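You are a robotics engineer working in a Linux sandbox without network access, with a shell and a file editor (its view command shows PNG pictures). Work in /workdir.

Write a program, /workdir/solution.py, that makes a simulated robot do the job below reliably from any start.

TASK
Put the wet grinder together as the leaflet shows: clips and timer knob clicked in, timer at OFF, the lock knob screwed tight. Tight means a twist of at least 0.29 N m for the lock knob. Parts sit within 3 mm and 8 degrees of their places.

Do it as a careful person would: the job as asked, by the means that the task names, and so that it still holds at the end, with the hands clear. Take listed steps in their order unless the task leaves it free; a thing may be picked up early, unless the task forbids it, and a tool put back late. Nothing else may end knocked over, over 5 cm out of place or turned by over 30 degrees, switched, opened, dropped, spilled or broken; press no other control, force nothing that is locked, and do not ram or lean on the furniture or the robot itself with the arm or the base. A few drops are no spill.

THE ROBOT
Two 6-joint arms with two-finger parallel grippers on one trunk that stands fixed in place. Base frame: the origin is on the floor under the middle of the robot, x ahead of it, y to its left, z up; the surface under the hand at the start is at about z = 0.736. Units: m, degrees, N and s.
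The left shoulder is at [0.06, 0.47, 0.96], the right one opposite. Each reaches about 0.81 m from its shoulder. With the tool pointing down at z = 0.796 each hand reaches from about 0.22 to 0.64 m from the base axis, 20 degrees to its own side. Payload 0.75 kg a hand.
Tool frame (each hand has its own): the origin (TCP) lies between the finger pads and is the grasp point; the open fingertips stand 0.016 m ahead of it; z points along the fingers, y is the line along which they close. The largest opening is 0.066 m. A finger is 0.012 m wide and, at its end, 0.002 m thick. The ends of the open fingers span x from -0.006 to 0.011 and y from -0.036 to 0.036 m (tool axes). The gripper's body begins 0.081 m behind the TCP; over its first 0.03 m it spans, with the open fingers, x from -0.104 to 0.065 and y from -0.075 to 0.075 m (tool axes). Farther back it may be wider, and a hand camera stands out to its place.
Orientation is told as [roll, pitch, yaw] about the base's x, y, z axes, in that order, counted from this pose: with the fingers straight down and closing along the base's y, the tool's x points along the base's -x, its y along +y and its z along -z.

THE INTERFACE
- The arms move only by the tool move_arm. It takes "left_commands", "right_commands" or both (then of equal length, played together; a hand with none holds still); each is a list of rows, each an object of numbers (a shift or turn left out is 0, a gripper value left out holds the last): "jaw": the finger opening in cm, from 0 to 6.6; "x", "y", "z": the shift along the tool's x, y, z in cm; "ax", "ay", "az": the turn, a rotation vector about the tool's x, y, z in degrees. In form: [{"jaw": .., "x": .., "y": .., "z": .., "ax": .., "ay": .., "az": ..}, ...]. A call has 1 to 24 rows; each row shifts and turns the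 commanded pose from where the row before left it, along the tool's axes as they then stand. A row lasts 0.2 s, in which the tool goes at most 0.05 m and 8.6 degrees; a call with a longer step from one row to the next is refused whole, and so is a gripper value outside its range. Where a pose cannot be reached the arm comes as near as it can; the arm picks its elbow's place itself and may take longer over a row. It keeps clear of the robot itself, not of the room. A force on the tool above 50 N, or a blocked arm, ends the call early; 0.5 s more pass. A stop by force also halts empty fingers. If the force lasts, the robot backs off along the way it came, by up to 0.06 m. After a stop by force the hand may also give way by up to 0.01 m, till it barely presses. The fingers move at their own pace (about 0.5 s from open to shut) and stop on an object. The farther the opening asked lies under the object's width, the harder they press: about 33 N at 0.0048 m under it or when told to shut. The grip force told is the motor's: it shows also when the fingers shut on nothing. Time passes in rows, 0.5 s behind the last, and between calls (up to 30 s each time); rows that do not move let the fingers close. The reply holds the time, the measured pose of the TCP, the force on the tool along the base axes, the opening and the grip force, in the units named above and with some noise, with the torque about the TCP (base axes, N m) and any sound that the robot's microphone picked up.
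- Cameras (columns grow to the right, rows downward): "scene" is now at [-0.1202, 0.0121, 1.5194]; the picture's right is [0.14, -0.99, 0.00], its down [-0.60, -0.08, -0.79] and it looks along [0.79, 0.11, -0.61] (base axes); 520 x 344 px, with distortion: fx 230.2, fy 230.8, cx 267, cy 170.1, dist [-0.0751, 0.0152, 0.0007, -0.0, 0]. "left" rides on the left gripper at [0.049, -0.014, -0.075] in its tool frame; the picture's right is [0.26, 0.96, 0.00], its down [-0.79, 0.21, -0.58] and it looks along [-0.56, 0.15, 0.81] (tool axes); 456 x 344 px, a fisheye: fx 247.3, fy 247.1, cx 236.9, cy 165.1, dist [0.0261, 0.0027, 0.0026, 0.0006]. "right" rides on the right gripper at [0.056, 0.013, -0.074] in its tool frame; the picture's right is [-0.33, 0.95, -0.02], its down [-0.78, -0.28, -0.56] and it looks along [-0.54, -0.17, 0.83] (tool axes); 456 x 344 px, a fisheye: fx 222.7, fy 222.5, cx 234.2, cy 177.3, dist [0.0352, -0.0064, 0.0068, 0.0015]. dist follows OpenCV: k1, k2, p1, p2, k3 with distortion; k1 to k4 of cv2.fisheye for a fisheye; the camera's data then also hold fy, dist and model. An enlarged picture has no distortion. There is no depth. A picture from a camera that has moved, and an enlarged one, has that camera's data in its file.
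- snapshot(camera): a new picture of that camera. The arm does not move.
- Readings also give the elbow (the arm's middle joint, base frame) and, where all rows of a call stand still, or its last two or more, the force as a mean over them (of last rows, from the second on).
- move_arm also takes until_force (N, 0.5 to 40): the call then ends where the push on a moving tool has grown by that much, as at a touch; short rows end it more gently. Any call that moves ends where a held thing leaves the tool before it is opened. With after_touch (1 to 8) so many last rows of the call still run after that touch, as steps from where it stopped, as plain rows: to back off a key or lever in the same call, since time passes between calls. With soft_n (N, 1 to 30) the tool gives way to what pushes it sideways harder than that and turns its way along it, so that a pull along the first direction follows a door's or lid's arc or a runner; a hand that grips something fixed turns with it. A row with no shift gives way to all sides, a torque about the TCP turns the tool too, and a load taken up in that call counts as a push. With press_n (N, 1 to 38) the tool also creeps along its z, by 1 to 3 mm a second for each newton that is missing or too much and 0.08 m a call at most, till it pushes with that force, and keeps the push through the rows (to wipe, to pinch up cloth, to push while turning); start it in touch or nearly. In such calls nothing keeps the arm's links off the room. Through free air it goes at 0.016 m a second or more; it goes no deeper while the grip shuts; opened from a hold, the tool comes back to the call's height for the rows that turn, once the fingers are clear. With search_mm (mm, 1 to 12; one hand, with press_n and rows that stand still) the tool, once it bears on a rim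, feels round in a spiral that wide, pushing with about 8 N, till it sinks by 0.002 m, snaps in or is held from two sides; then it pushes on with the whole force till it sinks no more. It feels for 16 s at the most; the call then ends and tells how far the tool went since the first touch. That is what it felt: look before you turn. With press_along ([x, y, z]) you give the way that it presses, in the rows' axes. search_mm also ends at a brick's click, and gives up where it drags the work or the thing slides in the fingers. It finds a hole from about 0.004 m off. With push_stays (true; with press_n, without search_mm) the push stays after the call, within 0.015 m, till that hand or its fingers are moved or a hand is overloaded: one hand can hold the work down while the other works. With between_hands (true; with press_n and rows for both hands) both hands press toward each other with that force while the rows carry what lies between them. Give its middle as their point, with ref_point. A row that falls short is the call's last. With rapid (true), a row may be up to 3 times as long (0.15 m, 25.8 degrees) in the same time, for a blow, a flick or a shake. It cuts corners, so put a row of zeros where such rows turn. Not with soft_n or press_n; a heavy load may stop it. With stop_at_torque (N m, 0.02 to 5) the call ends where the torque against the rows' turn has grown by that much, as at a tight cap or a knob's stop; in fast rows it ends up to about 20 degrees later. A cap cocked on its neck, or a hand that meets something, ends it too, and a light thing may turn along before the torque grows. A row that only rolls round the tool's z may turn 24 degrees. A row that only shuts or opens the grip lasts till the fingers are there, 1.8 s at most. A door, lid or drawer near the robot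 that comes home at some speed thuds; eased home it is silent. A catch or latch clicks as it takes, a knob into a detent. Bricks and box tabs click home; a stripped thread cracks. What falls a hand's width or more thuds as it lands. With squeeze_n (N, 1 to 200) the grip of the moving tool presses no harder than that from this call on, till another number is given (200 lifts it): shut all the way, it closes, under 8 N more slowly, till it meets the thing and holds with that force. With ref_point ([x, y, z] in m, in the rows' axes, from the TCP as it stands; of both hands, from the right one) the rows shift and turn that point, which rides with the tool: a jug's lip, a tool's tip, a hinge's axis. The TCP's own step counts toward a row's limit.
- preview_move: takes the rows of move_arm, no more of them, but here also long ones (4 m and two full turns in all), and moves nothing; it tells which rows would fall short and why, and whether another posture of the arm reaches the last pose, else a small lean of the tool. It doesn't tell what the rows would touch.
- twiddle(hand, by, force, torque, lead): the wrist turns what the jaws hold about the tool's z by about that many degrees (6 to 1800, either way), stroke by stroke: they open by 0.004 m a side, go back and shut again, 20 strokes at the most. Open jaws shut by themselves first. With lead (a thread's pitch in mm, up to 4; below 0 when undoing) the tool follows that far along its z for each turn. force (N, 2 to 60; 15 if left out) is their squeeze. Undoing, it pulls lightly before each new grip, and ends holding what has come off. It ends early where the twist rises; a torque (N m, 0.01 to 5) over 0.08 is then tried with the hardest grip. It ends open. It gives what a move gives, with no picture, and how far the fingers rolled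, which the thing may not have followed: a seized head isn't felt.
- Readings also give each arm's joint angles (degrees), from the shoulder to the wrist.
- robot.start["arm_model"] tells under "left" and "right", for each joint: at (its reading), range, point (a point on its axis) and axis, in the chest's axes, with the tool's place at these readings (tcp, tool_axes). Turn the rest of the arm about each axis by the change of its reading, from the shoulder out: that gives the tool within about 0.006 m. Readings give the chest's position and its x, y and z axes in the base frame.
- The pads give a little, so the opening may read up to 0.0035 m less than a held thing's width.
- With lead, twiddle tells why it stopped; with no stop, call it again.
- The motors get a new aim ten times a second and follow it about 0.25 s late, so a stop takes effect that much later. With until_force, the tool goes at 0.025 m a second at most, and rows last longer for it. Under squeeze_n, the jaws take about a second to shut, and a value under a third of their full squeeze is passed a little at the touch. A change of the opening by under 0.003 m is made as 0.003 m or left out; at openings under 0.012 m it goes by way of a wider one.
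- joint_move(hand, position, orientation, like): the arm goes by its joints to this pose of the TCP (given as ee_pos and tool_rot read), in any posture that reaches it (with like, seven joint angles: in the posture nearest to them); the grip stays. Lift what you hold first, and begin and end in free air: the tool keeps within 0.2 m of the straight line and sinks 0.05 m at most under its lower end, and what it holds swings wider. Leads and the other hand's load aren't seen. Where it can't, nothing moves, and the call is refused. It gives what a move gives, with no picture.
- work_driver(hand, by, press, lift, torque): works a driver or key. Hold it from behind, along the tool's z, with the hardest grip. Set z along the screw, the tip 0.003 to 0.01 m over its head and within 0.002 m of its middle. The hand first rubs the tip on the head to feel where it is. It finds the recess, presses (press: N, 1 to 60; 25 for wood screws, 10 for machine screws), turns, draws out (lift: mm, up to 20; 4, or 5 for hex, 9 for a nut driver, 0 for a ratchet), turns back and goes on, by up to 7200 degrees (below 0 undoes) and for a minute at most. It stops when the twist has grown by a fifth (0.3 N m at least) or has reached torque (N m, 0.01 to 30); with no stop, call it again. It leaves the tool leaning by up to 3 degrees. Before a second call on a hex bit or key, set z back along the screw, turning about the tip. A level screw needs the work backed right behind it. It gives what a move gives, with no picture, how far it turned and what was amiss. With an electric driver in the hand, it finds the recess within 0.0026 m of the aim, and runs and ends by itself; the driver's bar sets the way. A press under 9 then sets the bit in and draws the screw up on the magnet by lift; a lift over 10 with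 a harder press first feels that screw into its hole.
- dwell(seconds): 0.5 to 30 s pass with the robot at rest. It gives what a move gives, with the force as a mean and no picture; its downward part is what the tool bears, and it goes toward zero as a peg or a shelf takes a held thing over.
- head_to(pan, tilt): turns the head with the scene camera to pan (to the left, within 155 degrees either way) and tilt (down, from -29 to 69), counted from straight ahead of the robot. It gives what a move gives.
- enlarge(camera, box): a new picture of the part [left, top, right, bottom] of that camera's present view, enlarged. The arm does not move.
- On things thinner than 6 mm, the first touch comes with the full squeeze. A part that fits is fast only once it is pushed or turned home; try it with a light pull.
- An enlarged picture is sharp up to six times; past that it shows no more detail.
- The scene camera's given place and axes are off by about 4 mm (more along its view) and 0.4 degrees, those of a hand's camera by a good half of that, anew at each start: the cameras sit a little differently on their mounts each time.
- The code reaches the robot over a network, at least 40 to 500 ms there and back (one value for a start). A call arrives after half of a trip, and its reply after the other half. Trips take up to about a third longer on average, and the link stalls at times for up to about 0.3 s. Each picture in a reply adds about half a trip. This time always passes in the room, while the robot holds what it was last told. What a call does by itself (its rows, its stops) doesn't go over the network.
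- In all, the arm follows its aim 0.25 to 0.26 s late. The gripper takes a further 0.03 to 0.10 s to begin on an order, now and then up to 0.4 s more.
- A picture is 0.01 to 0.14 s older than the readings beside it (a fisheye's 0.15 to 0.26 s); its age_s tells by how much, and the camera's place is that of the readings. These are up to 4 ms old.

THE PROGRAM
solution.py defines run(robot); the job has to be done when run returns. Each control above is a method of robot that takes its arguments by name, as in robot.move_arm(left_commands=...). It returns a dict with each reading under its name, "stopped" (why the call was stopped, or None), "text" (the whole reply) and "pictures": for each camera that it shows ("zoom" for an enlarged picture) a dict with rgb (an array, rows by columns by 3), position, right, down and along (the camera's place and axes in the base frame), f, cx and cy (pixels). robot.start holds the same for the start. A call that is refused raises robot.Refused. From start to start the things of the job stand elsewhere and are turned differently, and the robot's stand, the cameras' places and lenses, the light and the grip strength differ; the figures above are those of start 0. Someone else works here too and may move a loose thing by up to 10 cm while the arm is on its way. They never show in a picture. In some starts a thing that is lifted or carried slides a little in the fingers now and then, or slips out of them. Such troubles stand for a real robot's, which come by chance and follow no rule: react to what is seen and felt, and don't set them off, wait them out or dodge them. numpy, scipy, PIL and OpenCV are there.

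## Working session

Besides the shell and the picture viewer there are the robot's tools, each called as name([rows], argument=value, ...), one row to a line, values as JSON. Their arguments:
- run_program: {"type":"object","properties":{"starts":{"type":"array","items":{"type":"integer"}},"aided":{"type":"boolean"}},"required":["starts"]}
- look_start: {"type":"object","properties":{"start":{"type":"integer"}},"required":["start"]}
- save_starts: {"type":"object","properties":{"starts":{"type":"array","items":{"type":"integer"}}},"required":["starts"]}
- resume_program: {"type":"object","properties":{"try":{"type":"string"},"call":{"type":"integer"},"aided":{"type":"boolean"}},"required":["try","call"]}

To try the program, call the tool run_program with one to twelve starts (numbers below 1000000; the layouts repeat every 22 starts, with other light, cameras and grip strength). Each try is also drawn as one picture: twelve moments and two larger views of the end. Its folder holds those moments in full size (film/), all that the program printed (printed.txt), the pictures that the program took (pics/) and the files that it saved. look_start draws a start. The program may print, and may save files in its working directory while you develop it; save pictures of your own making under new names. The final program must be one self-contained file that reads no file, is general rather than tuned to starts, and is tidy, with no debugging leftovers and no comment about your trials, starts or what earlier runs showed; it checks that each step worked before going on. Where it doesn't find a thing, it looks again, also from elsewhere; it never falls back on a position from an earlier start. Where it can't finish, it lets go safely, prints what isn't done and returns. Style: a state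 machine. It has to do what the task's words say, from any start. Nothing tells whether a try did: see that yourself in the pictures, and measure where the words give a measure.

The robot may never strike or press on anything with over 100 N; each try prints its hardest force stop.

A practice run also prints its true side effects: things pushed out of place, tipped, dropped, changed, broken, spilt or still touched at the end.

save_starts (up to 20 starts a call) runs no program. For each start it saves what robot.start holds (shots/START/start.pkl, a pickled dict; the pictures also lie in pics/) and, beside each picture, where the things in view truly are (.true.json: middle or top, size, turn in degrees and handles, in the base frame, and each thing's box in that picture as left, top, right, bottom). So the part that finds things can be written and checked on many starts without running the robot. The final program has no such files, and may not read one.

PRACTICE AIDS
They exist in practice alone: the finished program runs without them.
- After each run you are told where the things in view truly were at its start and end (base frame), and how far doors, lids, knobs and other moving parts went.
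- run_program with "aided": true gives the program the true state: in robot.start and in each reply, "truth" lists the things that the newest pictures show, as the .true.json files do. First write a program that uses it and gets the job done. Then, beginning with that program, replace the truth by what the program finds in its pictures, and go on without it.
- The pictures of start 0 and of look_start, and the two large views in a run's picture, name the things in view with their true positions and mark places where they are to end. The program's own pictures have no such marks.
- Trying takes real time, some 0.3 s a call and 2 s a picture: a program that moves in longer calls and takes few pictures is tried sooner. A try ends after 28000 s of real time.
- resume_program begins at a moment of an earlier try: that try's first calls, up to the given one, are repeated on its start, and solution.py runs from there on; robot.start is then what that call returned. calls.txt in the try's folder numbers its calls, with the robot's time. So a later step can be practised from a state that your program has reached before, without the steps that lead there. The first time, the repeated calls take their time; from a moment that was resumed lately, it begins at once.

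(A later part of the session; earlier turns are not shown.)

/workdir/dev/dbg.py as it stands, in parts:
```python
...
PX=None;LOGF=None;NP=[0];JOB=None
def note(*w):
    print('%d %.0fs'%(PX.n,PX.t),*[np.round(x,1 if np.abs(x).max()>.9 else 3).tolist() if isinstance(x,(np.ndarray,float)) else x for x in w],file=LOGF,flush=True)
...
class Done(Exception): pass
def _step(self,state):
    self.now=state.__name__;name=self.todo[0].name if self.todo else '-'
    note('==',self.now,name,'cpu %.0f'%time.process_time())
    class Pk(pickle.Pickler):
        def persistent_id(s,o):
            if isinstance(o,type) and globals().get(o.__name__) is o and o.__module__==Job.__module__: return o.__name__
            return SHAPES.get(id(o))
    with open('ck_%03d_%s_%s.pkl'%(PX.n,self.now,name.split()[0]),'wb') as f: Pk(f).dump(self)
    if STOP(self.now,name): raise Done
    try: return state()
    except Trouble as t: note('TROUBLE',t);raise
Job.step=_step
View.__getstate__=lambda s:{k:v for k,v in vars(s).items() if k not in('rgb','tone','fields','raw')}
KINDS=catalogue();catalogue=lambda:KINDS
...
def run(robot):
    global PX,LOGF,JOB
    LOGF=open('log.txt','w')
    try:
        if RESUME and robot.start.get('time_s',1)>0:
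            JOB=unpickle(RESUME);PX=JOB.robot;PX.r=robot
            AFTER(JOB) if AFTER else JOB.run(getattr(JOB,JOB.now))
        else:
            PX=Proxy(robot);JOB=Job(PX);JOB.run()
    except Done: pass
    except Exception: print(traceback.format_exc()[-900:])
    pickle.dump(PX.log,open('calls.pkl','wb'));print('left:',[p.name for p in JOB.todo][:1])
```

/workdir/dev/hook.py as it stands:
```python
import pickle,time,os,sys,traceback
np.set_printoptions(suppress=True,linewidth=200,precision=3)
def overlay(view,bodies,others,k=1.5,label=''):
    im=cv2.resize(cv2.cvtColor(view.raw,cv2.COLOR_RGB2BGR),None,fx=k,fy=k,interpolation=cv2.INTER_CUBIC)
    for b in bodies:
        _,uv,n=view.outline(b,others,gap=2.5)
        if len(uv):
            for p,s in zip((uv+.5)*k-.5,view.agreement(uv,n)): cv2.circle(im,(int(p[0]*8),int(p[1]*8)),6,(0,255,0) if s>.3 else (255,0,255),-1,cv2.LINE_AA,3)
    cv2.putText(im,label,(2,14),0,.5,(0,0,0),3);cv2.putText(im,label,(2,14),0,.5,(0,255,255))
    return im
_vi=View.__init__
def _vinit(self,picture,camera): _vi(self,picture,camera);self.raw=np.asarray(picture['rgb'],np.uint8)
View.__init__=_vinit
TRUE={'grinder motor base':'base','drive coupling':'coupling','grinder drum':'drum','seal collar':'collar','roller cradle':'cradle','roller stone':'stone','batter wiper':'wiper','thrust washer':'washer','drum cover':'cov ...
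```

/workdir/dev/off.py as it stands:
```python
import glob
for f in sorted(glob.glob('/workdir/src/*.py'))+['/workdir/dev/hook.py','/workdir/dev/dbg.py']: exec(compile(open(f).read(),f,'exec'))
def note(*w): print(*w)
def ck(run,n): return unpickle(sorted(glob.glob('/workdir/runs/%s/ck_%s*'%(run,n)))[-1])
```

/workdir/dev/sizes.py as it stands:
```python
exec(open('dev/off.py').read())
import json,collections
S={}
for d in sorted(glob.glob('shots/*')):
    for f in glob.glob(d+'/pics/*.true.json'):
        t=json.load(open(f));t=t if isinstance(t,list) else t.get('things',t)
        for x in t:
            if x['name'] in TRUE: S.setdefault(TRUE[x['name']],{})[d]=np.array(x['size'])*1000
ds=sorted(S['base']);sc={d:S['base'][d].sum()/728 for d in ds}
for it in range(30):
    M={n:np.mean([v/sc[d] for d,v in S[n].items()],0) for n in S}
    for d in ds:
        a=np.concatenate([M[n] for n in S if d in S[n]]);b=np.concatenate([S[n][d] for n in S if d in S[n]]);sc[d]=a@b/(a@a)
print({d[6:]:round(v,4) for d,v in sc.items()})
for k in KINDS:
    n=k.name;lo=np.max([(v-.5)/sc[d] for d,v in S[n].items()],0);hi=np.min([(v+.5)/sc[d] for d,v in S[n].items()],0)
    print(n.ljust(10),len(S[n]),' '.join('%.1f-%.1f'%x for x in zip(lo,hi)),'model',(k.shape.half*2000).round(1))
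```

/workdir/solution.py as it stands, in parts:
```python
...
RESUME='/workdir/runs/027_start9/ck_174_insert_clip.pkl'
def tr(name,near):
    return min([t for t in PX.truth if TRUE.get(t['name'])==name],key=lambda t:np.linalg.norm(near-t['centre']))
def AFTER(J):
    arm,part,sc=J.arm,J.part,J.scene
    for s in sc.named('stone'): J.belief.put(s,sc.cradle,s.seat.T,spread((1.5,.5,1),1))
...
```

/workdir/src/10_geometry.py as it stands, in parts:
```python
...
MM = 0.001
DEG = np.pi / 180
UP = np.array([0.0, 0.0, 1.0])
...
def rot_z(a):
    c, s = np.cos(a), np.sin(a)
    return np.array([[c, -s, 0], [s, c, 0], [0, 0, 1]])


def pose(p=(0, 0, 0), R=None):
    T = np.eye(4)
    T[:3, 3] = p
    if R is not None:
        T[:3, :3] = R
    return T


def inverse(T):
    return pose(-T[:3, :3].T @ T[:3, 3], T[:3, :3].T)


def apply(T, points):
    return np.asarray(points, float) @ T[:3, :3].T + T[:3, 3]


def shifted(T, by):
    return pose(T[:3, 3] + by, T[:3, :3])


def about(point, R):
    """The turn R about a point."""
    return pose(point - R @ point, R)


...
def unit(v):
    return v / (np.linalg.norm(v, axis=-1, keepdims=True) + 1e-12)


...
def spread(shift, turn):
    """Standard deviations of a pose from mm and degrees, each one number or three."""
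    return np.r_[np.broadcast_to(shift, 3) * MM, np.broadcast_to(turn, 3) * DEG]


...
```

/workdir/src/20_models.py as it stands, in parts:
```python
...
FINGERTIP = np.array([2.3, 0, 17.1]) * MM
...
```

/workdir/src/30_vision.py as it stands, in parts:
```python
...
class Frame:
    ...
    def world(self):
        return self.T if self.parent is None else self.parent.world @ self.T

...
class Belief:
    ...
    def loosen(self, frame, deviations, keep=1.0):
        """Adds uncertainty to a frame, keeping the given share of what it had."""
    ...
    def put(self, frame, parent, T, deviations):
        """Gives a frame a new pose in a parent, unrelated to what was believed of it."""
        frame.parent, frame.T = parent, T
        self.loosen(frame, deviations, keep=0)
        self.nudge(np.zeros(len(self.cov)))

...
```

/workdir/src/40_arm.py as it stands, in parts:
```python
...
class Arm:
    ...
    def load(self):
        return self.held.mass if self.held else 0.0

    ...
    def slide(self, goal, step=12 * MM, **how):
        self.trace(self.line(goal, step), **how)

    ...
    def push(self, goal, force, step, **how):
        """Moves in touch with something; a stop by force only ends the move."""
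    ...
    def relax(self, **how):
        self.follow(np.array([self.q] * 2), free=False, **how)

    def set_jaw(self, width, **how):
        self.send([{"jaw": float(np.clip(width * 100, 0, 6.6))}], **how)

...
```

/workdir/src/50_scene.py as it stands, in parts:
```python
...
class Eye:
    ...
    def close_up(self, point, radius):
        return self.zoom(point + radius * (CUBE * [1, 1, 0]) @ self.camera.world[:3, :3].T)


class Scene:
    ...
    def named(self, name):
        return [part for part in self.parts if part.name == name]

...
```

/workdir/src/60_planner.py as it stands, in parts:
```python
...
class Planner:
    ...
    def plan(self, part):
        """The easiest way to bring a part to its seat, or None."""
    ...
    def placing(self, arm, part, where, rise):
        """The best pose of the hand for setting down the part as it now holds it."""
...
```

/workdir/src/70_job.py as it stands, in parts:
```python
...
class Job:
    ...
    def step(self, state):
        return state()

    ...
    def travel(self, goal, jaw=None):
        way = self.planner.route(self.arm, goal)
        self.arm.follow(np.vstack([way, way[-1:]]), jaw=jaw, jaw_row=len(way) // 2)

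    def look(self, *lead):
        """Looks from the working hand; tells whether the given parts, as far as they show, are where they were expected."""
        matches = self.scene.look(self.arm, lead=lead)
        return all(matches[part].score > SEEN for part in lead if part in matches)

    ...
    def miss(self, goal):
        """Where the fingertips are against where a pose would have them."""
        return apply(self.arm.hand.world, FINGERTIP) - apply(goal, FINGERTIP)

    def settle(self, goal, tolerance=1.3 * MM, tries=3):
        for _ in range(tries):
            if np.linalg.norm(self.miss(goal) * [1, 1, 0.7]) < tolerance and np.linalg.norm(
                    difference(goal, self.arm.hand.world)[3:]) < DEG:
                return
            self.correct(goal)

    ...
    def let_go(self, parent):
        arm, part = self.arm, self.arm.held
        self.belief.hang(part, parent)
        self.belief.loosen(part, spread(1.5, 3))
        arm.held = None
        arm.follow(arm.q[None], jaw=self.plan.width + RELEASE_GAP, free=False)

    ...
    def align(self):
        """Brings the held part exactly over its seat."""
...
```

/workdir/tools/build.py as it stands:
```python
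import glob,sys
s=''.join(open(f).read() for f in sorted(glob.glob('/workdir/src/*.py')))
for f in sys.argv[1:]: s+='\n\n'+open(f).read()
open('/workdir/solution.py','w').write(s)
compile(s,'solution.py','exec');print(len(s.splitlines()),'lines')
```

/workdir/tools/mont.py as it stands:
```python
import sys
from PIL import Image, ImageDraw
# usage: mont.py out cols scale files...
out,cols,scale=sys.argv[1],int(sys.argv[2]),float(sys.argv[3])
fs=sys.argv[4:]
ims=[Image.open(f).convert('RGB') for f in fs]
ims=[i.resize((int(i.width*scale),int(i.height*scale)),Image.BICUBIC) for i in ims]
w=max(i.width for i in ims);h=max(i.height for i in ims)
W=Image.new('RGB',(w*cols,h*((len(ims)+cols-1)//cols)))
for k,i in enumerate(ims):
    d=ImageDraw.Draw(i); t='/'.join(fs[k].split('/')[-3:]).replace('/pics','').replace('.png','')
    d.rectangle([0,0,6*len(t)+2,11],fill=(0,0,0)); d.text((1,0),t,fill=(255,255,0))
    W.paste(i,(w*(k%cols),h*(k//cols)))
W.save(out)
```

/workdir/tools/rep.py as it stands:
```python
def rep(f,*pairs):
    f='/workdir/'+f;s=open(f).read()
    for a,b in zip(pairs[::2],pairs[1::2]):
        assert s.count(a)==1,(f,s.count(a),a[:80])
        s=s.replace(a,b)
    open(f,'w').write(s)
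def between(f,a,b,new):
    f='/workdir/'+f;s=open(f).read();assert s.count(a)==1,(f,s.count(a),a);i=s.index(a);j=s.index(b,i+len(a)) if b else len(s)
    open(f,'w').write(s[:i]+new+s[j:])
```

View /workdir/pics/m1.png

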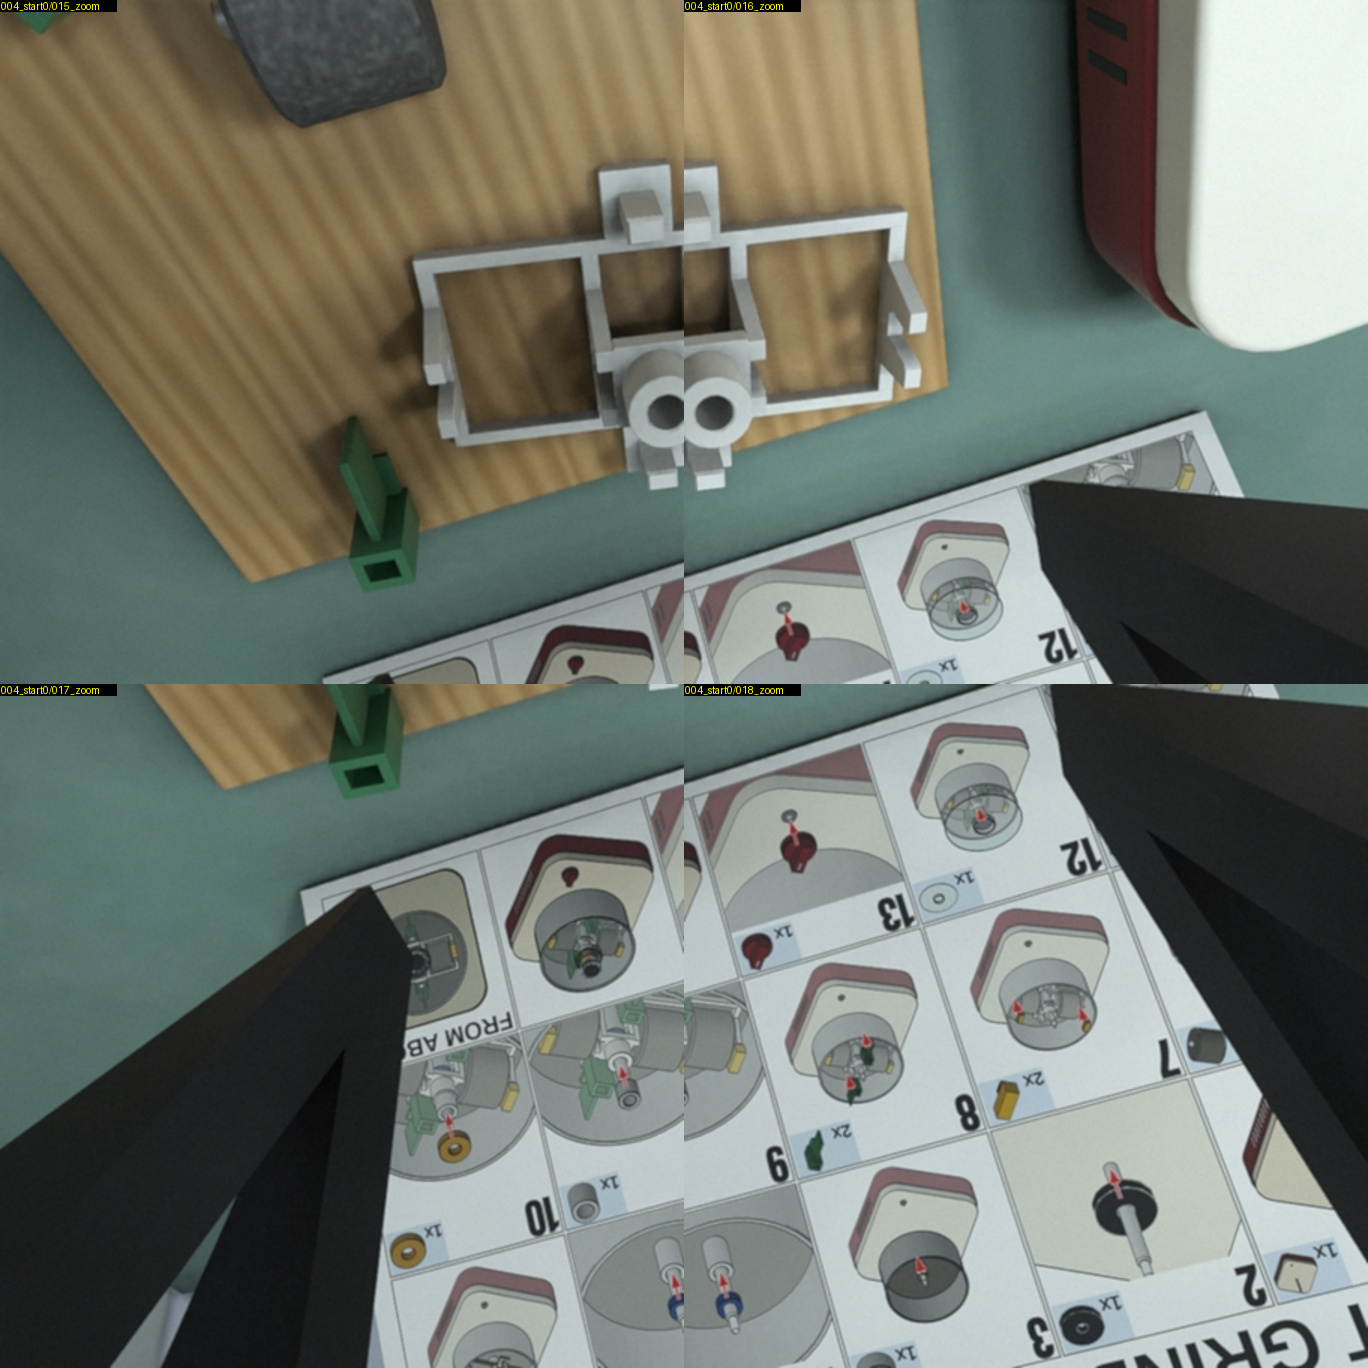

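```bash
cd /workdir && head -3 runs/030_start9/calls.txt | cut -c1-150; tail -2 runs/030_start9/calls.txt | cut -c1-150
PYTHONPATH=tools python - <<'E'
from rep import rep
rep('dev/dbg.py',"""def _step(self,state):
    self.now=state.__name__;name=self.todo[0].name if self.todo else '-'
    note('==',self.now,name,'cpu %.0f'%time.process_time())
    class Pk""","""def tr(name,near):
    return min([t for t in PX.truth if TRUE.get(t['name'])==name],key=lambda t:np.linalg.norm(near-t['centre']))
def save(self,name):
    class Pk""","""Pk(f).dump(self)
""","""Pk(f).dump(self)
def _step(self,state):
    self.now=state.__name__;name=self.todo[0].name if self.todo else '-'
    note('==',self.now,name,'cpu %.0f'%time.process_time())
    save(self,name)
""","    pickle.dump(PX.log","    save(JOB,'END');pickle.dump(PX.log")
E
cat > /tmp/x.py <<'E'
RESUME='/workdir/runs/027_start9/ck_174_insert_clip.pkl'
def AFTER(J):
    arm,part,sc=J.arm,J.part,J.scene
    for s in sc.named('stone'): J.belief.put(s,sc.cradle,s.seat.T,spread((1.5,.5,1),1))
    J.belief.loosen(sc.cradle,spread((.3,.3,3),(.5,.5,8)))
    J.look(sc.cradle)
    J.belief.loosen(sc.cradle,spread((.3,.3,3),(.5,.5,3)))
    J.align()
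    sc.eyes[arm].close_up(part.middle,.025)
    goal=J.placing(part.seat.world@pose((.7*MM,0,0)))
    def show(w):
        sc.eyes[arm].close_up(part.seat.at+.012*UP,.03)
        c,k=tr('cradle',part.at),tr('clip',part.at)
        note(w,J.miss(goal)/MM,arm.force,'TRUE',rot_z(-c['yaw']*DEG)@(np.array(k['centre'])-c['centre'])*1000,k['yaw']-c['yaw'],k['tilt'],c['tilt'],c['yaw'])
    for z,f in [(2,0)]:
        arm.push(shifted(goal,z*MM*UP) if not f else np.array([arm.q]*2),-f*UP,4*MM)
        show('in')
    arm.push(shifted(goal,9*MM*UP),0,4*MM);show('pull')
    arm.push(shifted(goal,3*MM*UP),0,4*MM);show('in')
    arm.relax()
    J.let_go(sc.cradle)
    arm.push(shifted(arm.hand.world, 20*MM * UP),0,10*MM)
    show('up')
    arm.set_jaw(0.003)
    goal=shifted(goal,9.5*MM*UP)
    J.settle(shifted(goal,9*MM*UP),MM)
    arm.push(shifted(goal,2*MM*UP),0,4*MM);show('tip')
    for f in (8,15,22,30):
        arm.push(np.array([arm.q]*2),-f*UP,4*MM);show(f)
    arm.push(shifted(arm.hand.world, 20*MM * UP),0,10*MM)
    arm.set_jaw(0.04)
    show('up')
E
python tools/build.py dev/hook.py dev/dbg.py /tmp/x.py
```

```text
1 2.1 s joint_move
2 3.5 s joint_move
3 4.6 s head_to
201 334.2 s move_arm
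202 334.3 s snapshot
2031 lines
```

resume_program(try="027_start9", call=174, aided=true)

```text
start 9: the program ran to its end; ended at 335 s after 31 calls; force stops 0; side effects: the hand isn't clear of wg drum; picture: runs/031_start9/film.png
truly, at the start (base frame, m): grinder motor base middle [0.464, -0.025, 0.851], turned -105.0 degrees; drive coupling middle [0.319, -0.24, 0.756], turned 156.0 degrees; grinder drum middle [0.374, 0.299, 0.795], turned -61.0 degrees; seal collar middle [0.306, -0.312, 0.755], turned 138.0 degrees; roller cradle middle [0.594, -0.287, 0.783], turned 132.0 degrees; roller stone middle [0.469, -0.258, 0.778], turned 94.0 degrees; batter wiper middle [0.614, -0.399, 0.772], turned 120.0 degrees; roller stone middle [0.475, -0.333, 0.779], turned 80.0 degrees; batter wiper middle [0.425, -0.375, 0.772], turned 2.0 degrees; thrust washer middle [0.301, -0.396, 0.755], turned -64.0 degrees; drum cover middle [0.64, 0.259, 0.763], turned -22.0 degrees; axle clip middle [0.368, -0.277, 0.762], turned 25.0 degrees; axle clip middle [0.404, -0.306, 0.762], turned 40.0 degrees; lock knob middle [0.331, -0.439, 0.765], turned 145.0 degrees; timer knob middle [0.365, -0.399, 0.763], turned -122.0 degrees; parts board middle [0.474, -0.347, 0.747], turned -86.0 degrees
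truly, at the end (base frame, m): grinder motor base middle [0.38, -0.016, 0.851], turned -106.0 degrees; grinder drum middle [0.401, -0.021, 0.881], turned -56.0 degrees; seal collar middle [0.401, -0.022, 0.89], turned 95.0 degrees; roller cradle middle [0.401, -0.021, 0.89], turned -112.0 degrees; roller stone middle [0.385, -0.063, 0.878], turned 68.0 degrees; batter wiper middle [0.614, -0.399, 0.772], turned 120.0 degrees; roller stone middle [0.419, 0.021, 0.878], turned 68.0 degrees; batter wiper middle [0.426, -0.375, 0.772], turned 2.0 degrees; pressure sleeve middle [0.509, 0.346, 0.76], turned -59.0 degrees; thrust washer middle [0.301, -0.396, 0.755], turned -64.0 degrees; drum cover middle [0.64, 0.259, 0.763], turned -22.0 degrees; axle clip middle [0.373, -0.091, 0.898], turned 63.0 degrees; axle clip middle [0.405, -0.306, 0.762], turned 40.0 degrees; lock knob middle [0.331, -0.439, 0.765], turned 145.0 degrees; timer knob middle [0.365, -0.399, 0.763], turned -122.0 degrees; parts board middle [0.475, -0.347, 0.747], turned -86.0 degrees
left: ['clip']
```

```bash
cd /workdir && cat runs/031_start9/log.txt | grep -v look | cut -c1-220; Z=(runs/031_start9/pics/*zoom.png); python tools/mont.py pics/m1.png 3 1.0 ${Z[0]} ${Z[1]} ${Z[2]} ${Z[4]} ${Z[8]} ${Z[10]}
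```

```text
176 312s align [-7.4, 2.5, -0.5, -0.7, -0.1, -7.3] [1.6, 0.3, -3.0, -0.0, -2.1, 0.0]
178 314s align [-0.9, 0.2, 0.1, -0.4, -0.0, -0.6] [1.7, 0.4, -3.2, -0.4, -2.4, -0.2]
181 317s in [0.0, 0.8, 1.9] [1.6, 0.3, 4.6] TRUE [74.8, -1.0, 6.0] 179.0 2 2 -112.0
183 318s pull [-0.7, 0.7, 8.6] [-0.6, 0.5, -7.9] TRUE [74.8, -1.0, 13.0] 179.0 2 0 -112.0
185 319s in [-0.7, 0.3, 3.0] [8.8, 12.5, 4.3] TRUE [74.5, -0.1, 7.0] 179.0 2 1 -112.0
189 324s up [-1.3, -0.2, 23.6] [-0.4, -1.3, -7.9] TRUE [74.8, -1.0, 8.0] 179.0 0 0 -112.0
194 328s tip [-0.7, -0.3, 3.0] [-8.3, -9.8, 2.9] TRUE [74.8, -1.0, 6.0] 179.0 1 2 -112.0
196 329s 8 [-0.7, -0.3, 2.9] [-11.7, -13.3, 0.3] TRUE [74.8, -1.0, 6.0] 179.0 1 2 -112.0
198 330s 15 [-0.8, -0.7, 1.4] [-1.9, -2.3, 8.0] TRUE [75.8, -0.7, 5.0] 179.0 3 3 -112.0
200 331s 22 [-0.513, -0.376, 0.57] [12.7, 14.3, 23.2] TRUE [75.8, -0.7, 4.0] 179.0 1 3 -112.0
202 332s 30 [-0.154, -0.383, 0.174] [4.4, 5.6, 25.6] TRUE [75.8, -0.7, 4.0] 179.0 1 3 -112.0
205 335s up [-0.0, 1.4, 21.3] [7.8, 9.8, -4.2] TRUE [75.4, 0.3, 8.0] 175.0 0 0 -112.0
```

View /workdir/pics/m1.png

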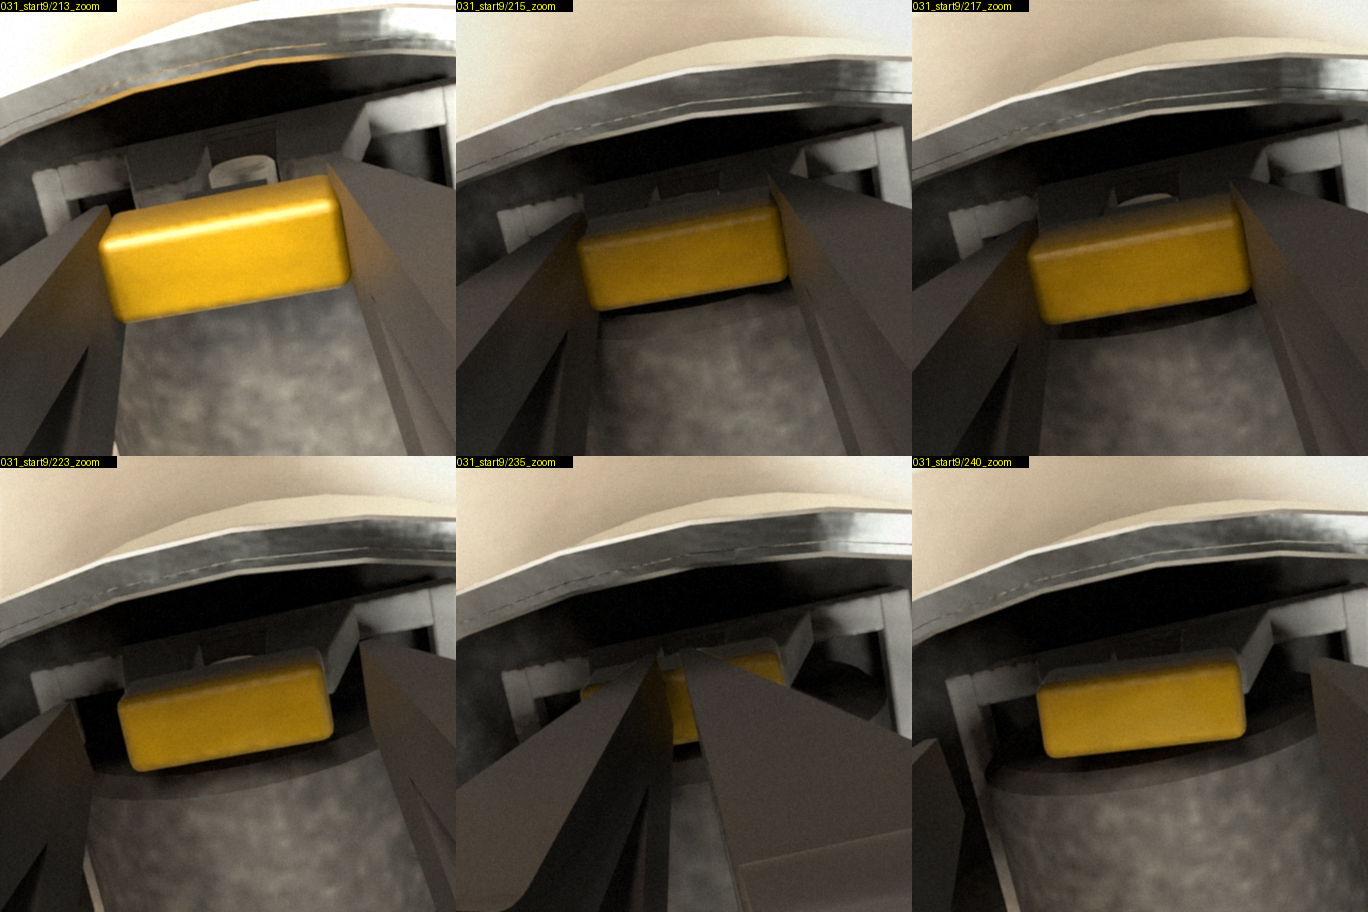

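```bash
cd /workdir && cat > /tmp/x.py <<'E'
import glob
RESUME=glob.glob('/workdir/runs/031_start9/ck_*END.pkl')[0]
def AFTER(J):
    arm,part,sc=J.arm,J.part,J.scene
    def show(w):
        sc.eyes[arm].close_up(part.seat.at+.012*UP,.03)
        c,k=tr(part.kind.on,part.at),tr(part.name,part.at)
        note(w,J.miss(goal)/MM,arm.force,'TRUE',rot_z(-c['yaw']*DEG)@(np.array(k['centre'])-c['centre'])*1000,k['yaw']-c['yaw'],k['tilt'],c['tilt'],c['yaw'])
    goal=shifted(arm.hand.world,-27*MM*UP)
    arm.set_jaw(.034)
    arm.slide(goal);arm.set_jaw(0);show('held')
    goal=about(sc.base.at,rot_z(6.5*DEG))@goal
    arm.push(goal,0,3*MM);show('turned')
    for f in (8,15,22,30):
        arm.push(shifted(goal,-3*MM*UP),-f*UP,4*MM);show(f)
    arm.push(shifted(goal,6*MM*UP),0,4*MM);show('pull')
    arm.push(shifted(goal,0*MM*UP),0,4*MM)
    arm.set_jaw(.034)
    arm.push(shifted(arm.hand.world, 35*MM * UP),0,10*MM)
    J.todo=sc.named('timer knob');part=J.part
    s=J.choose
    while s!=J.insert: s=J.step(s)
    save(J,'timer')
    arm=J.arm
    goal=J.placing(part.seat.world)
    show('over')
    arm.push(shifted(goal,-1*MM*UP),0,4*MM);show('in')
    for f in (8,12,17,22,28):
        arm.push(np.array([arm.q]*2),-f*UP,4*MM);show(f)
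    arm.relax()
    arm.push(shifted(goal,6*MM*UP),0,4*MM);show('pull')
E
python tools/build.py dev/hook.py dev/dbg.py /tmp/x.py; ls runs/031_start9/*END*
```

```text
2030 lines
runs/031_start9/ck_205_insert_END.pkl
```

resume_program(try="031_start9", call=205, aided=true)

```text
start 9: the program ran to its end; ended at 377 s after 46 calls; force stops 0; side effects: wg timer is still touched; picture: runs/032_start9/film.png
truly, at the start (base frame, m): grinder motor base middle [0.464, -0.025, 0.851], turned -105.0 degrees; drive coupling middle [0.319, -0.24, 0.756], turned 156.0 degrees; grinder drum middle [0.374, 0.299, 0.795], turned -61.0 degrees; seal collar middle [0.306, -0.312, 0.755], turned 138.0 degrees; roller cradle middle [0.594, -0.287, 0.783], turned 132.0 degrees; roller stone middle [0.469, -0.258, 0.778], turned 94.0 degrees; batter wiper middle [0.614, -0.399, 0.772], turned 120.0 degrees; roller stone middle [0.475, -0.333, 0.779], turned 80.0 degrees; batter wiper middle [0.425, -0.375, 0.772], turned 2.0 degrees; thrust washer middle [0.301, -0.396, 0.755], turned -64.0 degrees; drum cover middle [0.64, 0.259, 0.763], turned -22.0 degrees; axle clip middle [0.368, -0.277, 0.762], turned 25.0 degrees; axle clip middle [0.404, -0.306, 0.762], turned 40.0 degrees; lock knob middle [0.331, -0.439, 0.765], turned 145.0 degrees; timer knob middle [0.365, -0.399, 0.763], turned -122.0 degrees; parts board middle [0.474, -0.347, 0.747], turned -86.0 degrees
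truly, at the end (base frame, m): grinder motor base middle [0.38, -0.016, 0.851], turned -106.0 degrees; grinder drum middle [0.401, -0.021, 0.881], turned -56.0 degrees; seal collar middle [0.401, -0.022, 0.89], turned 100.0 degrees; roller cradle middle [0.401, -0.022, 0.89], turned -107.0 degrees; roller stone middle [0.388, -0.064, 0.878], turned 73.0 degrees; batter wiper middle [0.614, -0.399, 0.772], turned 120.0 degrees; roller stone middle [0.415, 0.022, 0.879], turned 73.0 degrees; batter wiper middle [0.426, -0.375, 0.772], turned 2.0 degrees; pressure sleeve middle [0.509, 0.346, 0.76], turned -59.0 degrees; thrust washer middle [0.301, -0.396, 0.755], turned -64.0 degrees; drum cover middle [0.64, 0.259, 0.763], turned -22.0 degrees; lock knob middle [0.331, -0.439, 0.765], turned 145.0 degrees; timer knob middle [0.265, -0.05, 0.847], turned -106.0 degrees; parts board middle [0.475, -0.347, 0.747], turned -86.0 degrees; parts board middle [0.507, 0.263, 0.745], turned -91.0 degrees
left: ['timer knob']
```

```bash
cd /workdir && cat runs/032_start9/log.txt | cut -c1-220
```

```text
209 338s held [-0.3, 0.1, -2.4] [4.8, 5.1, 4.9] TRUE [75.4, 0.3, 8.0] 181.0 0 0 -112.0
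211 340s turned [-1.1, 1.6, 1.1] [-9.5, -9.6, -2.4] TRUE [73.4, -0.6, 11.0] 182.0 0 0 -107.0
213 341s 8 [-2.2, 0.7, -5.4] [-2.9, -1.9, 11.4] TRUE [75.6, 0.4, 5.0] 183.0 0 3 -108.0
215 342s 15 [-1.9, 0.8, -5.7] [-11.0, -12.3, 11.9] TRUE [75.6, -0.9, 4.0] 182.0 1 3 -107.0
217 343s 22 [-2.2, 0.4, -5.6] [10.9, 16.2, 11.0] TRUE [75.3, 0.0, 5.0] 182.0 0 3 -107.0
219 344s 30 [-2.2, 0.5, -5.9] [-4.0, -3.2, 19.8] TRUE [75.3, 1.3, 4.0] 183.0 0 3 -108.0
221 346s pull [-0.7, 1.3, 7.1] [-2.6, -2.1, -7.3] TRUE [73.7, 1.6, 18.0] 182.0 1 0 -107.0
224 350s == choose timer knob cpu 2
224 350s plan timer knob right 0.229 170.0 False 0.0
224 350s == pick timer knob cpu 2
226 355s   look 5 time:0.69/192  time[1.6, -1.7, -1.3]
228 358s at grip [-0.14, -0.076, -0.53]
229 359s width 10.9 10.9
230 360s == carry timer knob cpu 2
231 365s == align timer knob cpu 3
232 365s   look 4 base:0.89/131 time:0.64/174  base[3.2, -1.7, -2.2] time[3.4, -1.8, -0.0]
232 365s align [1.5, 0.7, -4.3, -0.2, 0.5, -0.6] [-0.333, -0.155, 0.126, -0.36, -0.268, -0.632]
236 368s over [0.4, -0.6, 16.3] [-3.3, -10.6, 2.3] TRUE [65.3, -100.9, 4.0] 0.0 0 0 -106.0
238 370s in [0.791, -0.352, 0.606] [0.5, 1.0, 11.5] TRUE [65.3, -100.9, -11.0] 0.0 0 0 -106.0
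240 371s 8 [0.791, -0.352, 0.606] [-0.3, -2.1, 8.8] TRUE [65.3, -100.9, -11.0] 0.0 0 0 -106.0
242 372s 12 [0.792, -0.451, 0.604] [-0.6, 0.7, 10.7] TRUE [65.3, -100.9, -11.0] 0.0 0 0 -106.0
244 373s 17 [0.793, -0.549, 0.603] [2.5, 6.5, 14.3] TRUE [65.3, -100.9, -11.0] 0.0 0 0 -106.0
245 374s SOUND ['heard: snap']
246 374s 22 [0.771, -0.854, -0.692] [3.3, 9.5, 19.0] TRUE [65.3, -100.9, -12.0] 0.0 0 0 -106.0
248 375s 28 [0.8, -1.0, -0.8] [6.2, 15.8, 25.8] TRUE [65.3, -100.9, -12.0] 0.0 0 0 -106.0
250 377s SOUND ['heard: pop']
251 377s pull [1.1, 0.5, 7.8] [-1.5, 1.0, -9.3] TRUE [64.4, -101.2, -4.0] 0.0 0 0 -106.0
```

```bash
cd /workdir
python - <<'E'
import pickle
for run in ('030','031'):
  for n,k,kw,r in pickle.load(open('/workdir/runs/%s_start9/calls.pkl'%run,'rb')):
    if r.get('truth') and k!='move_arm':
        print(n,[(t['name'].split()[-1][:3],t['centre'][2],t['tilt'],t['foot_top_z']) for t in r['truth'] if t['name'] in('roller stone','roller cradle','seal collar') ])
E
```

```text
175 [('col', 0.89, 0, [0.885, 0.895]), ('cra', 0.89, 0, [0.857, 0.923]), ('sto', 0.878, 11, [0.844, 0.912]), ('sto', 0.878, 11, [0.844, 0.912])]
176 [('col', 0.89, 0, [0.885, 0.895]), ('cra', 0.89, 0, [0.857, 0.923]), ('sto', 0.878, 11, [0.844, 0.912]), ('sto', 0.878, 11, [0.844, 0.912])]
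178 [('col', 0.89, 0, [0.885, 0.895]), ('cra', 0.89, 0, [0.857, 0.923]), ('sto', 0.878, 11, [0.844, 0.912]), ('sto', 0.878, 11, [0.844, 0.912])]
181 [('col', 0.89, 0, [0.885, 0.895]), ('cra', 0.89, 0, [0.857, 0.923]), ('sto', 0.878, 11, [0.844, 0.912]), ('sto', 0.878, 11, [0.844, 0.912])]
183 [('col', 0.89, 0, [0.885, 0.895]), ('cra', 0.89, 2, [0.855, 0.925]), ('sto', 0.878, 11, [0.844, 0.912]), ('sto', 0.878, 11, [0.844, 0.912])]
185 [('col', 0.89, 1, [0.885, 0.896]), ('cra', 0.89, 2, [0.855, 0.925]), ('sto', 0.878, 11, [0.844, 0.912]), ('sto', 0.878, 11, [0.844, 0.912])]
187 [('col', 0.89, 1, [0.885, 0.896]), ('cra', 0.89, 3, [0.854, 0.926]), ('sto', 0.878, 11, [0.844, 0.912]), ('sto', 0.879, 11, [0.844, 0.913])]
189 [('col', 0.89, 1, [0.885, 0.896]), ('cra', 0.89, 3, [0.854, 0.927]), ('sto', 0.878, 11, [0.844, 0.912]), ('sto', 0.879, 11, [0.844, 0.914])]
191 [('col', 0.89, 2, [0.885, 0.896]), ('cra', 0.89, 3, [0.853, 0.927]), ('sto', 0.878, 11, [0.844, 0.912]), ('sto', 0.879, 11, [0.844, 0.914])]
193 [('col', 0.89, 2, [0.885, 0.896]), ('cra', 0.89, 3, [0.853, 0.927]), ('sto', 0.878, 11, [0.844, 0.912]), ('sto', 0.879, 12, [0.844, 0.914])]
195 [('col', 0.89, 2, [0.885, 0.896]), ('cra', 0.89, 3, [0.853, 0.927]), ('sto', 0.877, 11, [0.843, 0.912]), ('sto', 0.879, 12, [0.844, 0.914])]
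197 [('col', 0.89, 3, [0.885, 0.896]), ('cra', 0.89, 3, [0.854, 0.926]), ('sto', 0.878, 11, [0.844, 0.912]), ('sto', 0.879, 11, [0.844, 0.913])]
198 [('col', 0.891, 2, [0.885, 0.896]), ('cra', 0.89, 3, [0.854, 0.926]), ('sto', 0.878, 11, [0.844, 0.912]), ('sto', 0.879, 11, [0.844, 0.913])]
202 [('col', 0.89, 0, [0.885, 0.895]), ('cra', 0.89, 0, [0.857, 0.923]), ('sto', 0.878, 11, [0.844, 0.912]), ('sto', 0.878, 11, [0.844, 0.912])]
175 [('col', 0.89, 0, [0.885, 0.895]), ('cra', 0.89, 0, [0.857, 0.923]), ('sto', 0.878, 11, [0.844, 0.912]), ('sto', 0.878, 11, [0.844, 0.912])]
176 [('col', 0.89, 0, [0.885, 0.895]), ('cra', 0.89, 0, [0.857, 0.923]), ('sto', 0.878, 11, [0.844, 0.912]), ('sto', 0.878, 11, [0.844, 0.912])]
178 [('col', 0.89, 0, [0.885, 0.895]), ('cra', 0.89, 0, [0.857, 0.923]), ('sto', 0.878, 11, [0.844, 0.912]), ('sto', 0.878, 11, [0.844, 0.912])]
179 [('col', 0.89, 0, [0.885, 0.895]), ('cra', 0.89, 0, [0.857, 0.923]), ('sto', 0.878, 11, [0.844, 0.912]), ('sto', 0.878, 11, [0.844, 0.912])]
181 [('col', 0.89, 1, [0.885, 0.895]), ('cra', 0.89, 2, [0.855, 0.925]), ('sto', 0.878, 11, [0.844, 0.912]), ('sto', 0.878, 11, [0.844, 0.912])]
183 [('col', 0.89, 0, [0.885, 0.895]), ('cra', 0.89, 0, [0.857, 0.923]), ('sto', 0.878, 11, [0.844, 0.912]), ('sto', 0.878, 11, [0.844, 0.912])]
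185 [('col', 0.89, 0, [0.885, 0.895]), ('cra', 0.89, 1, [0.856, 0.924]), ('sto', 0.878, 11, [0.844, 0.912]), ('sto', 0.878, 11, [0.844, 0.912])]
189 [('col', 0.89, 0, [0.885, 0.895]), ('cra', 0.89, 0, [0.857, 0.923]), ('sto', 0.878, 11, [0.844, 0.912]), ('sto', 0.878, 11, [0.844, 0.912])]
194 [('col', 0.89, 0, [0.885, 0.895]), ('cra', 0.89, 2, [0.855, 0.925]), ('sto', 0.878, 11, [0.844, 0.912]), ('sto', 0.878, 11, [0.844, 0.912])]
196 [('col', 0.89, 0, [0.885, 0.895]), ('cra', 0.89, 2, [0.855, 0.925]), ('sto', 0.878, 11, [0.844, 0.912]), ('sto', 0.878, 11, [0.844, 0.912])]
198 [('col', 0.89, 1, [0.885, 0.896]), ('cra', 0.89, 3, [0.854, 0.926]), ('sto', 0.878, 11, [0.844, 0.912]), ('sto', 0.879, 11, [0.844, 0.913])]
200 [('col', 0.89, 1, [0.885, 0.896]), ('cra', 0.89, 3, [0.853, 0.927]), ('sto', 0.878, 11, [0.844, 0.912]), ('sto', 0.879, 12, [0.844, 0.914])]
202 [('col', 0.89, 2, [0.885, 0.896]), ('cra', 0.89, 3, [0.853, 0.927]), ('sto', 0.877, 11, [0.843, 0.912]), ('sto', 0.879, 12, [0.844, 0.914])]
205 [('col', 0.89, 0, [0.885, 0.895]), ('cra', 0.89, 0, [0.857, 0.923]), ('sto', 0.878, 11, [0.844, 0.912]), ('sto', 0.878, 11, [0.844, 0.912])]
```

```bash
cd /workdir && cat > /tmp/x.py <<'E'
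import glob
RESUME=glob.glob('/workdir/runs/031_start9/ck_*END.pkl')[0]
def AFTER(J):
    arm,part,sc=J.arm,J.part,J.scene
    def show(w):
        sc.eyes[arm].close_up(part.seat.at+.012*UP,.03)
        c,k=tr(part.kind.on,part.at),tr(part.name,part.at)
        note(w,J.miss(goal)/MM,arm.force,'TRUE',rot_z(-c['yaw']*DEG)@(np.array(k['centre'])-c['centre'])*1000,k['yaw']-c['yaw'],k['tilt'],c['tilt'],c['yaw'])
    goal=shifted(arm.hand.world,-27*MM*UP)
    arm.set_jaw(.034)
    arm.slide(goal);arm.set_jaw(0);show('held')
    def press():
        arm.push(shifted(goal,-5*MM*UP),-12*UP,4*MM);show(12)
        F=-12*UP;q=arm.q
        for f in (20,26,30,34,38,41,44,47,50):
            G=F*[1,1,0]+.4*arm.force*[1,1,0]-f*UP
            arm.push(np.array([arm.q]*3),np.linspace(F,G,4)[1:],4*MM);F=G
            note(F,J.miss(goal)/MM,arm.force)
            if 'snap' in arm.heard or np.linalg.norm(arm.force)>42 or arm.aim is None: break
        s='snap' in arm.heard
        show('pressed');arm.relax();show('relaxed');return s
    if press(): return
    arm.push(shifted(goal,60*MM*UP),0,8*MM)
    goal=about(apply(goal,FINGERTIP-3.7*MM*UP),rot_z(np.pi))@goal
    J.arm.held=part;J.belief.put(part,arm.hand,inverse(J.plan.grip),spread(0,0))
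    J.travel(shifted(goal,25*MM*UP));J.settle(shifted(goal,18*MM*UP));show('over')
    arm.push(shifted(goal,-2*MM*UP),0,4*MM);show('in')
    press()
E
python tools/build.py dev/hook.py dev/dbg.py /tmp/x.py
```

```text
2027 lines
```

resume_program(try="031_start9", call=205, aided=true)

```text
start 9: the program ran to its end; ended at 347 s after 15 calls; force stops 0; side effects: wg clip0 is still touched; picture: runs/033_start9/film.png
truly, at the start (base frame, m): grinder motor base middle [0.464, -0.025, 0.851], turned -105.0 degrees; drive coupling middle [0.319, -0.24, 0.756], turned 156.0 degrees; grinder drum middle [0.374, 0.299, 0.795], turned -61.0 degrees; seal collar middle [0.306, -0.312, 0.755], turned 138.0 degrees; roller cradle middle [0.594, -0.287, 0.783], turned 132.0 degrees; roller stone middle [0.469, -0.258, 0.778], turned 94.0 degrees; batter wiper middle [0.614, -0.399, 0.772], turned 120.0 degrees; roller stone middle [0.475, -0.333, 0.779], turned 80.0 degrees; batter wiper middle [0.425, -0.375, 0.772], turned 2.0 degrees; thrust washer middle [0.301, -0.396, 0.755], turned -64.0 degrees; drum cover middle [0.64, 0.259, 0.763], turned -22.0 degrees; axle clip middle [0.368, -0.277, 0.762], turned 25.0 degrees; axle clip middle [0.404, -0.306, 0.762], turned 40.0 degrees; lock knob middle [0.331, -0.439, 0.765], turned 145.0 degrees; timer knob middle [0.365, -0.399, 0.763], turned -122.0 degrees; parts board middle [0.474, -0.347, 0.747], turned -86.0 degrees
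truly, at the end (base frame, m): grinder motor base middle [0.38, -0.016, 0.851], turned -106.0 degrees; grinder drum middle [0.401, -0.021, 0.881], turned -55.0 degrees; seal collar middle [0.401, -0.022, 0.89], turned 96.0 degrees; roller cradle middle [0.402, -0.021, 0.89], turned -112.0 degrees; roller stone middle [0.386, -0.062, 0.878], turned 68.0 degrees; batter wiper middle [0.614, -0.399, 0.772], turned 120.0 degrees; roller stone middle [0.419, 0.021, 0.878], turned 69.0 degrees; batter wiper middle [0.426, -0.375, 0.772], turned 2.0 degrees; pressure sleeve middle [0.509, 0.346, 0.76], turned -59.0 degrees; thrust washer middle [0.301, -0.396, 0.755], turned -64.0 degrees; drum cover middle [0.64, 0.259, 0.763], turned -22.0 degrees; axle clip middle [0.374, -0.091, 0.896], turned 69.0 degrees; axle clip middle [0.405, -0.306, 0.762], turned 40.0 degrees; lock knob middle [0.331, -0.439, 0.765], turned 145.0 degrees; timer knob middle [0.365, -0.399, 0.763], turned -122.0 degrees; parts board middle [0.475, -0.347, 0.747], turned -86.0 degrees
left: ['clip']
```

```bash
cd /workdir && cat $(ls -d runs/* | tail -1)/log.txt | cut -c1-220
```

```text
209 338s held [-0.4, 0.7, -1.5] [5.1, 7.1, 6.1] TRUE [74.8, -1.0, 6.0] 182.0 0 1 -112.0
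211 339s 12 [-0.5, 0.7, -3.6] [10.9, 15.6, 16.4] TRUE [76.2, -0.3, 4.0] 183.0 1 3 -113.0
212 340s [4.4, 6.2, -20.0] [-0.3, 0.9, -3.7] [-0.5, -0.5, 16.9]
213 342s [4.2, 6.0, -26.0] [-0.2, 1.0, -3.9] [7.7, 8.3, 22.6]
214 343s [7.2, 9.4, -30.0] [0.3, 1.4, -4.3] [8.6, 10.4, 29.0]
215 344s [10.7, 13.5, -34.0] [0.9, 1.9, -4.5] [-2.0, -2.9, 27.7]
216 345s [9.9, 12.4, -38.0] [1.2, 2.1, -4.7] [-2.4, -4.0, 28.5]
217 346s SOUND ['heard: snap']
217 346s [8.9, 10.8, -41.0] [1.4, 1.6, -5.7] [-15.5, -21.0, 25.8]
218 346s pressed [1.4, 1.6, -5.7] [-15.5, -21.0, 25.8] TRUE [74.5, -0.1, 3.0] 180.0 1 3 -112.0
220 347s relaxed [1.1, 1.4, -3.3] [-5.9, -10.3, 2.0] TRUE [75.4, 0.3, 6.0] 180.0 0 1 -112.0
```

```bash
cd /workdir && cat > /tmp/x.py <<'E'
import glob
RESUME=glob.glob('/workdir/runs/033_start9/ck_*END.pkl')[0]
def AFTER(J):
    arm,part,sc=J.arm,J.part,J.scene
    def show(w):
        sc.eyes[arm].close_up(part.seat.at+.012*UP,.03)
        c,k=tr(part.kind.on,part.at),tr(part.name,part.at)
        note(w,J.miss(goal)/MM,arm.force,'TRUE',rot_z(-c['yaw']*DEG)@(np.array(k['centre'])-c['centre'])*1000,k['yaw']-c['yaw'],k['tilt'],c['tilt'],c['yaw'])
    goal=g0=shifted(arm.hand.world,1.5*MM*UP)
    out=unit((goal[:3,3]-sc.base.at)*[1,1,0])
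    def press(side):
        arm.push(shifted(goal,-4*MM*UP),-10*UP,4*MM)
        F=-10*UP
        for f in (18,24,28,32,36,40,44,48):
            G=side*out-f*UP
            arm.push(np.array([arm.q]*2),np.linspace(F,G,3)[1:],4*MM);F=G
            note(f,J.miss(goal)/MM,arm.force)
            if 'snap' in arm.heard or np.linalg.norm(arm.force)>44 or arm.aim is None: break
        show('pressed');arm.relax()
    for off,side in ((2.5*out+3*UP,0),(2.5*out+3*UP,-10),(0*out+3*UP,-10),(2.5*out+3*UP,-5)):
        arm.push(shifted(goal,9*MM*UP),0,4*MM);show('pull')
        arm.push(shifted(goal,1*MM*UP),0,4*MM)
        arm.set_jaw(.033)
        goal=shifted(g0,off*MM);arm.push(shifted(goal,12*MM*UP),0,5*MM);J.settle(shifted(goal,1.5*MM*UP),MM);arm.set_jaw(0);show('held')
        press(side)
E
python tools/build.py dev/hook.py dev/dbg.py /tmp/x.py; ls runs/033_start9/*END*
```

```text
2024 lines
runs/033_start9/ck_220_insert_END.pkl
```

resume_program(try="033_start9", call=220, aided=true)

```text
start 9: the program ran to its end; ended at 421 s after 79 calls; force stops 1, the hardest at 50 N; side effects: wg cradle is still touched; wg clip0 is still touched; picture: runs/034_start9/film.png
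truly, at the start (base frame, m): grinder motor base middle [0.464, -0.025, 0.851], turned -105.0 degrees; drive coupling middle [0.319, -0.24, 0.756], turned 156.0 degrees; grinder drum middle [0.374, 0.299, 0.795], turned -61.0 degrees; seal collar middle [0.306, -0.312, 0.755], turned 138.0 degrees; roller cradle middle [0.594, -0.287, 0.783], turned 132.0 degrees; roller stone middle [0.469, -0.258, 0.778], turned 94.0 degrees; batter wiper middle [0.614, -0.399, 0.772], turned 120.0 degrees; roller stone middle [0.475, -0.333, 0.779], turned 80.0 degrees; batter wiper middle [0.425, -0.375, 0.772], turned 2.0 degrees; thrust washer middle [0.301, -0.396, 0.755], turned -64.0 degrees; drum cover middle [0.64, 0.259, 0.763], turned -22.0 degrees; axle clip middle [0.368, -0.277, 0.762], turned 25.0 degrees; axle clip middle [0.404, -0.306, 0.762], turned 40.0 degrees; lock knob middle [0.331, -0.439, 0.765], turned 145.0 degrees; timer knob middle [0.365, -0.399, 0.763], turned -122.0 degrees; parts board middle [0.474, -0.347, 0.747], turned -86.0 degrees
truly, at the end (base frame, m): grinder motor base middle [0.38, -0.016, 0.851], turned -106.0 degrees; grinder drum middle [0.402, -0.021, 0.881], turned -57.0 degrees; seal collar middle [0.401, -0.022, 0.891], turned 94.0 degrees; roller cradle middle [0.402, -0.021, 0.89], turned -114.0 degrees; roller stone middle [0.383, -0.064, 0.878], turned 67.0 degrees; batter wiper middle [0.614, -0.399, 0.772], turned 120.0 degrees; roller stone middle [0.42, 0.019, 0.878], turned 66.0 degrees; batter wiper middle [0.426, -0.375, 0.772], turned 2.0 degrees; pressure sleeve middle [0.509, 0.346, 0.76], turned -59.0 degrees; thrust washer middle [0.301, -0.396, 0.755], turned -64.0 degrees; drum cover middle [0.64, 0.259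, 0.763], turned -22.0 degrees; axle clip middle [0.371, -0.091, 0.896], turned 68.0 degrees; axle clip middle [0.405, -0.306, 0.762], turned 40.0 degrees; lock knob middle [0.331, -0.439, 0.765], turned 145.0 degrees; timer knob middle [0.365, -0.399, 0.763], turned -122.0 degrees; parts board middle [0.475, -0.347, 0.747], turned -86.0 degrees
left: ['clip']
```

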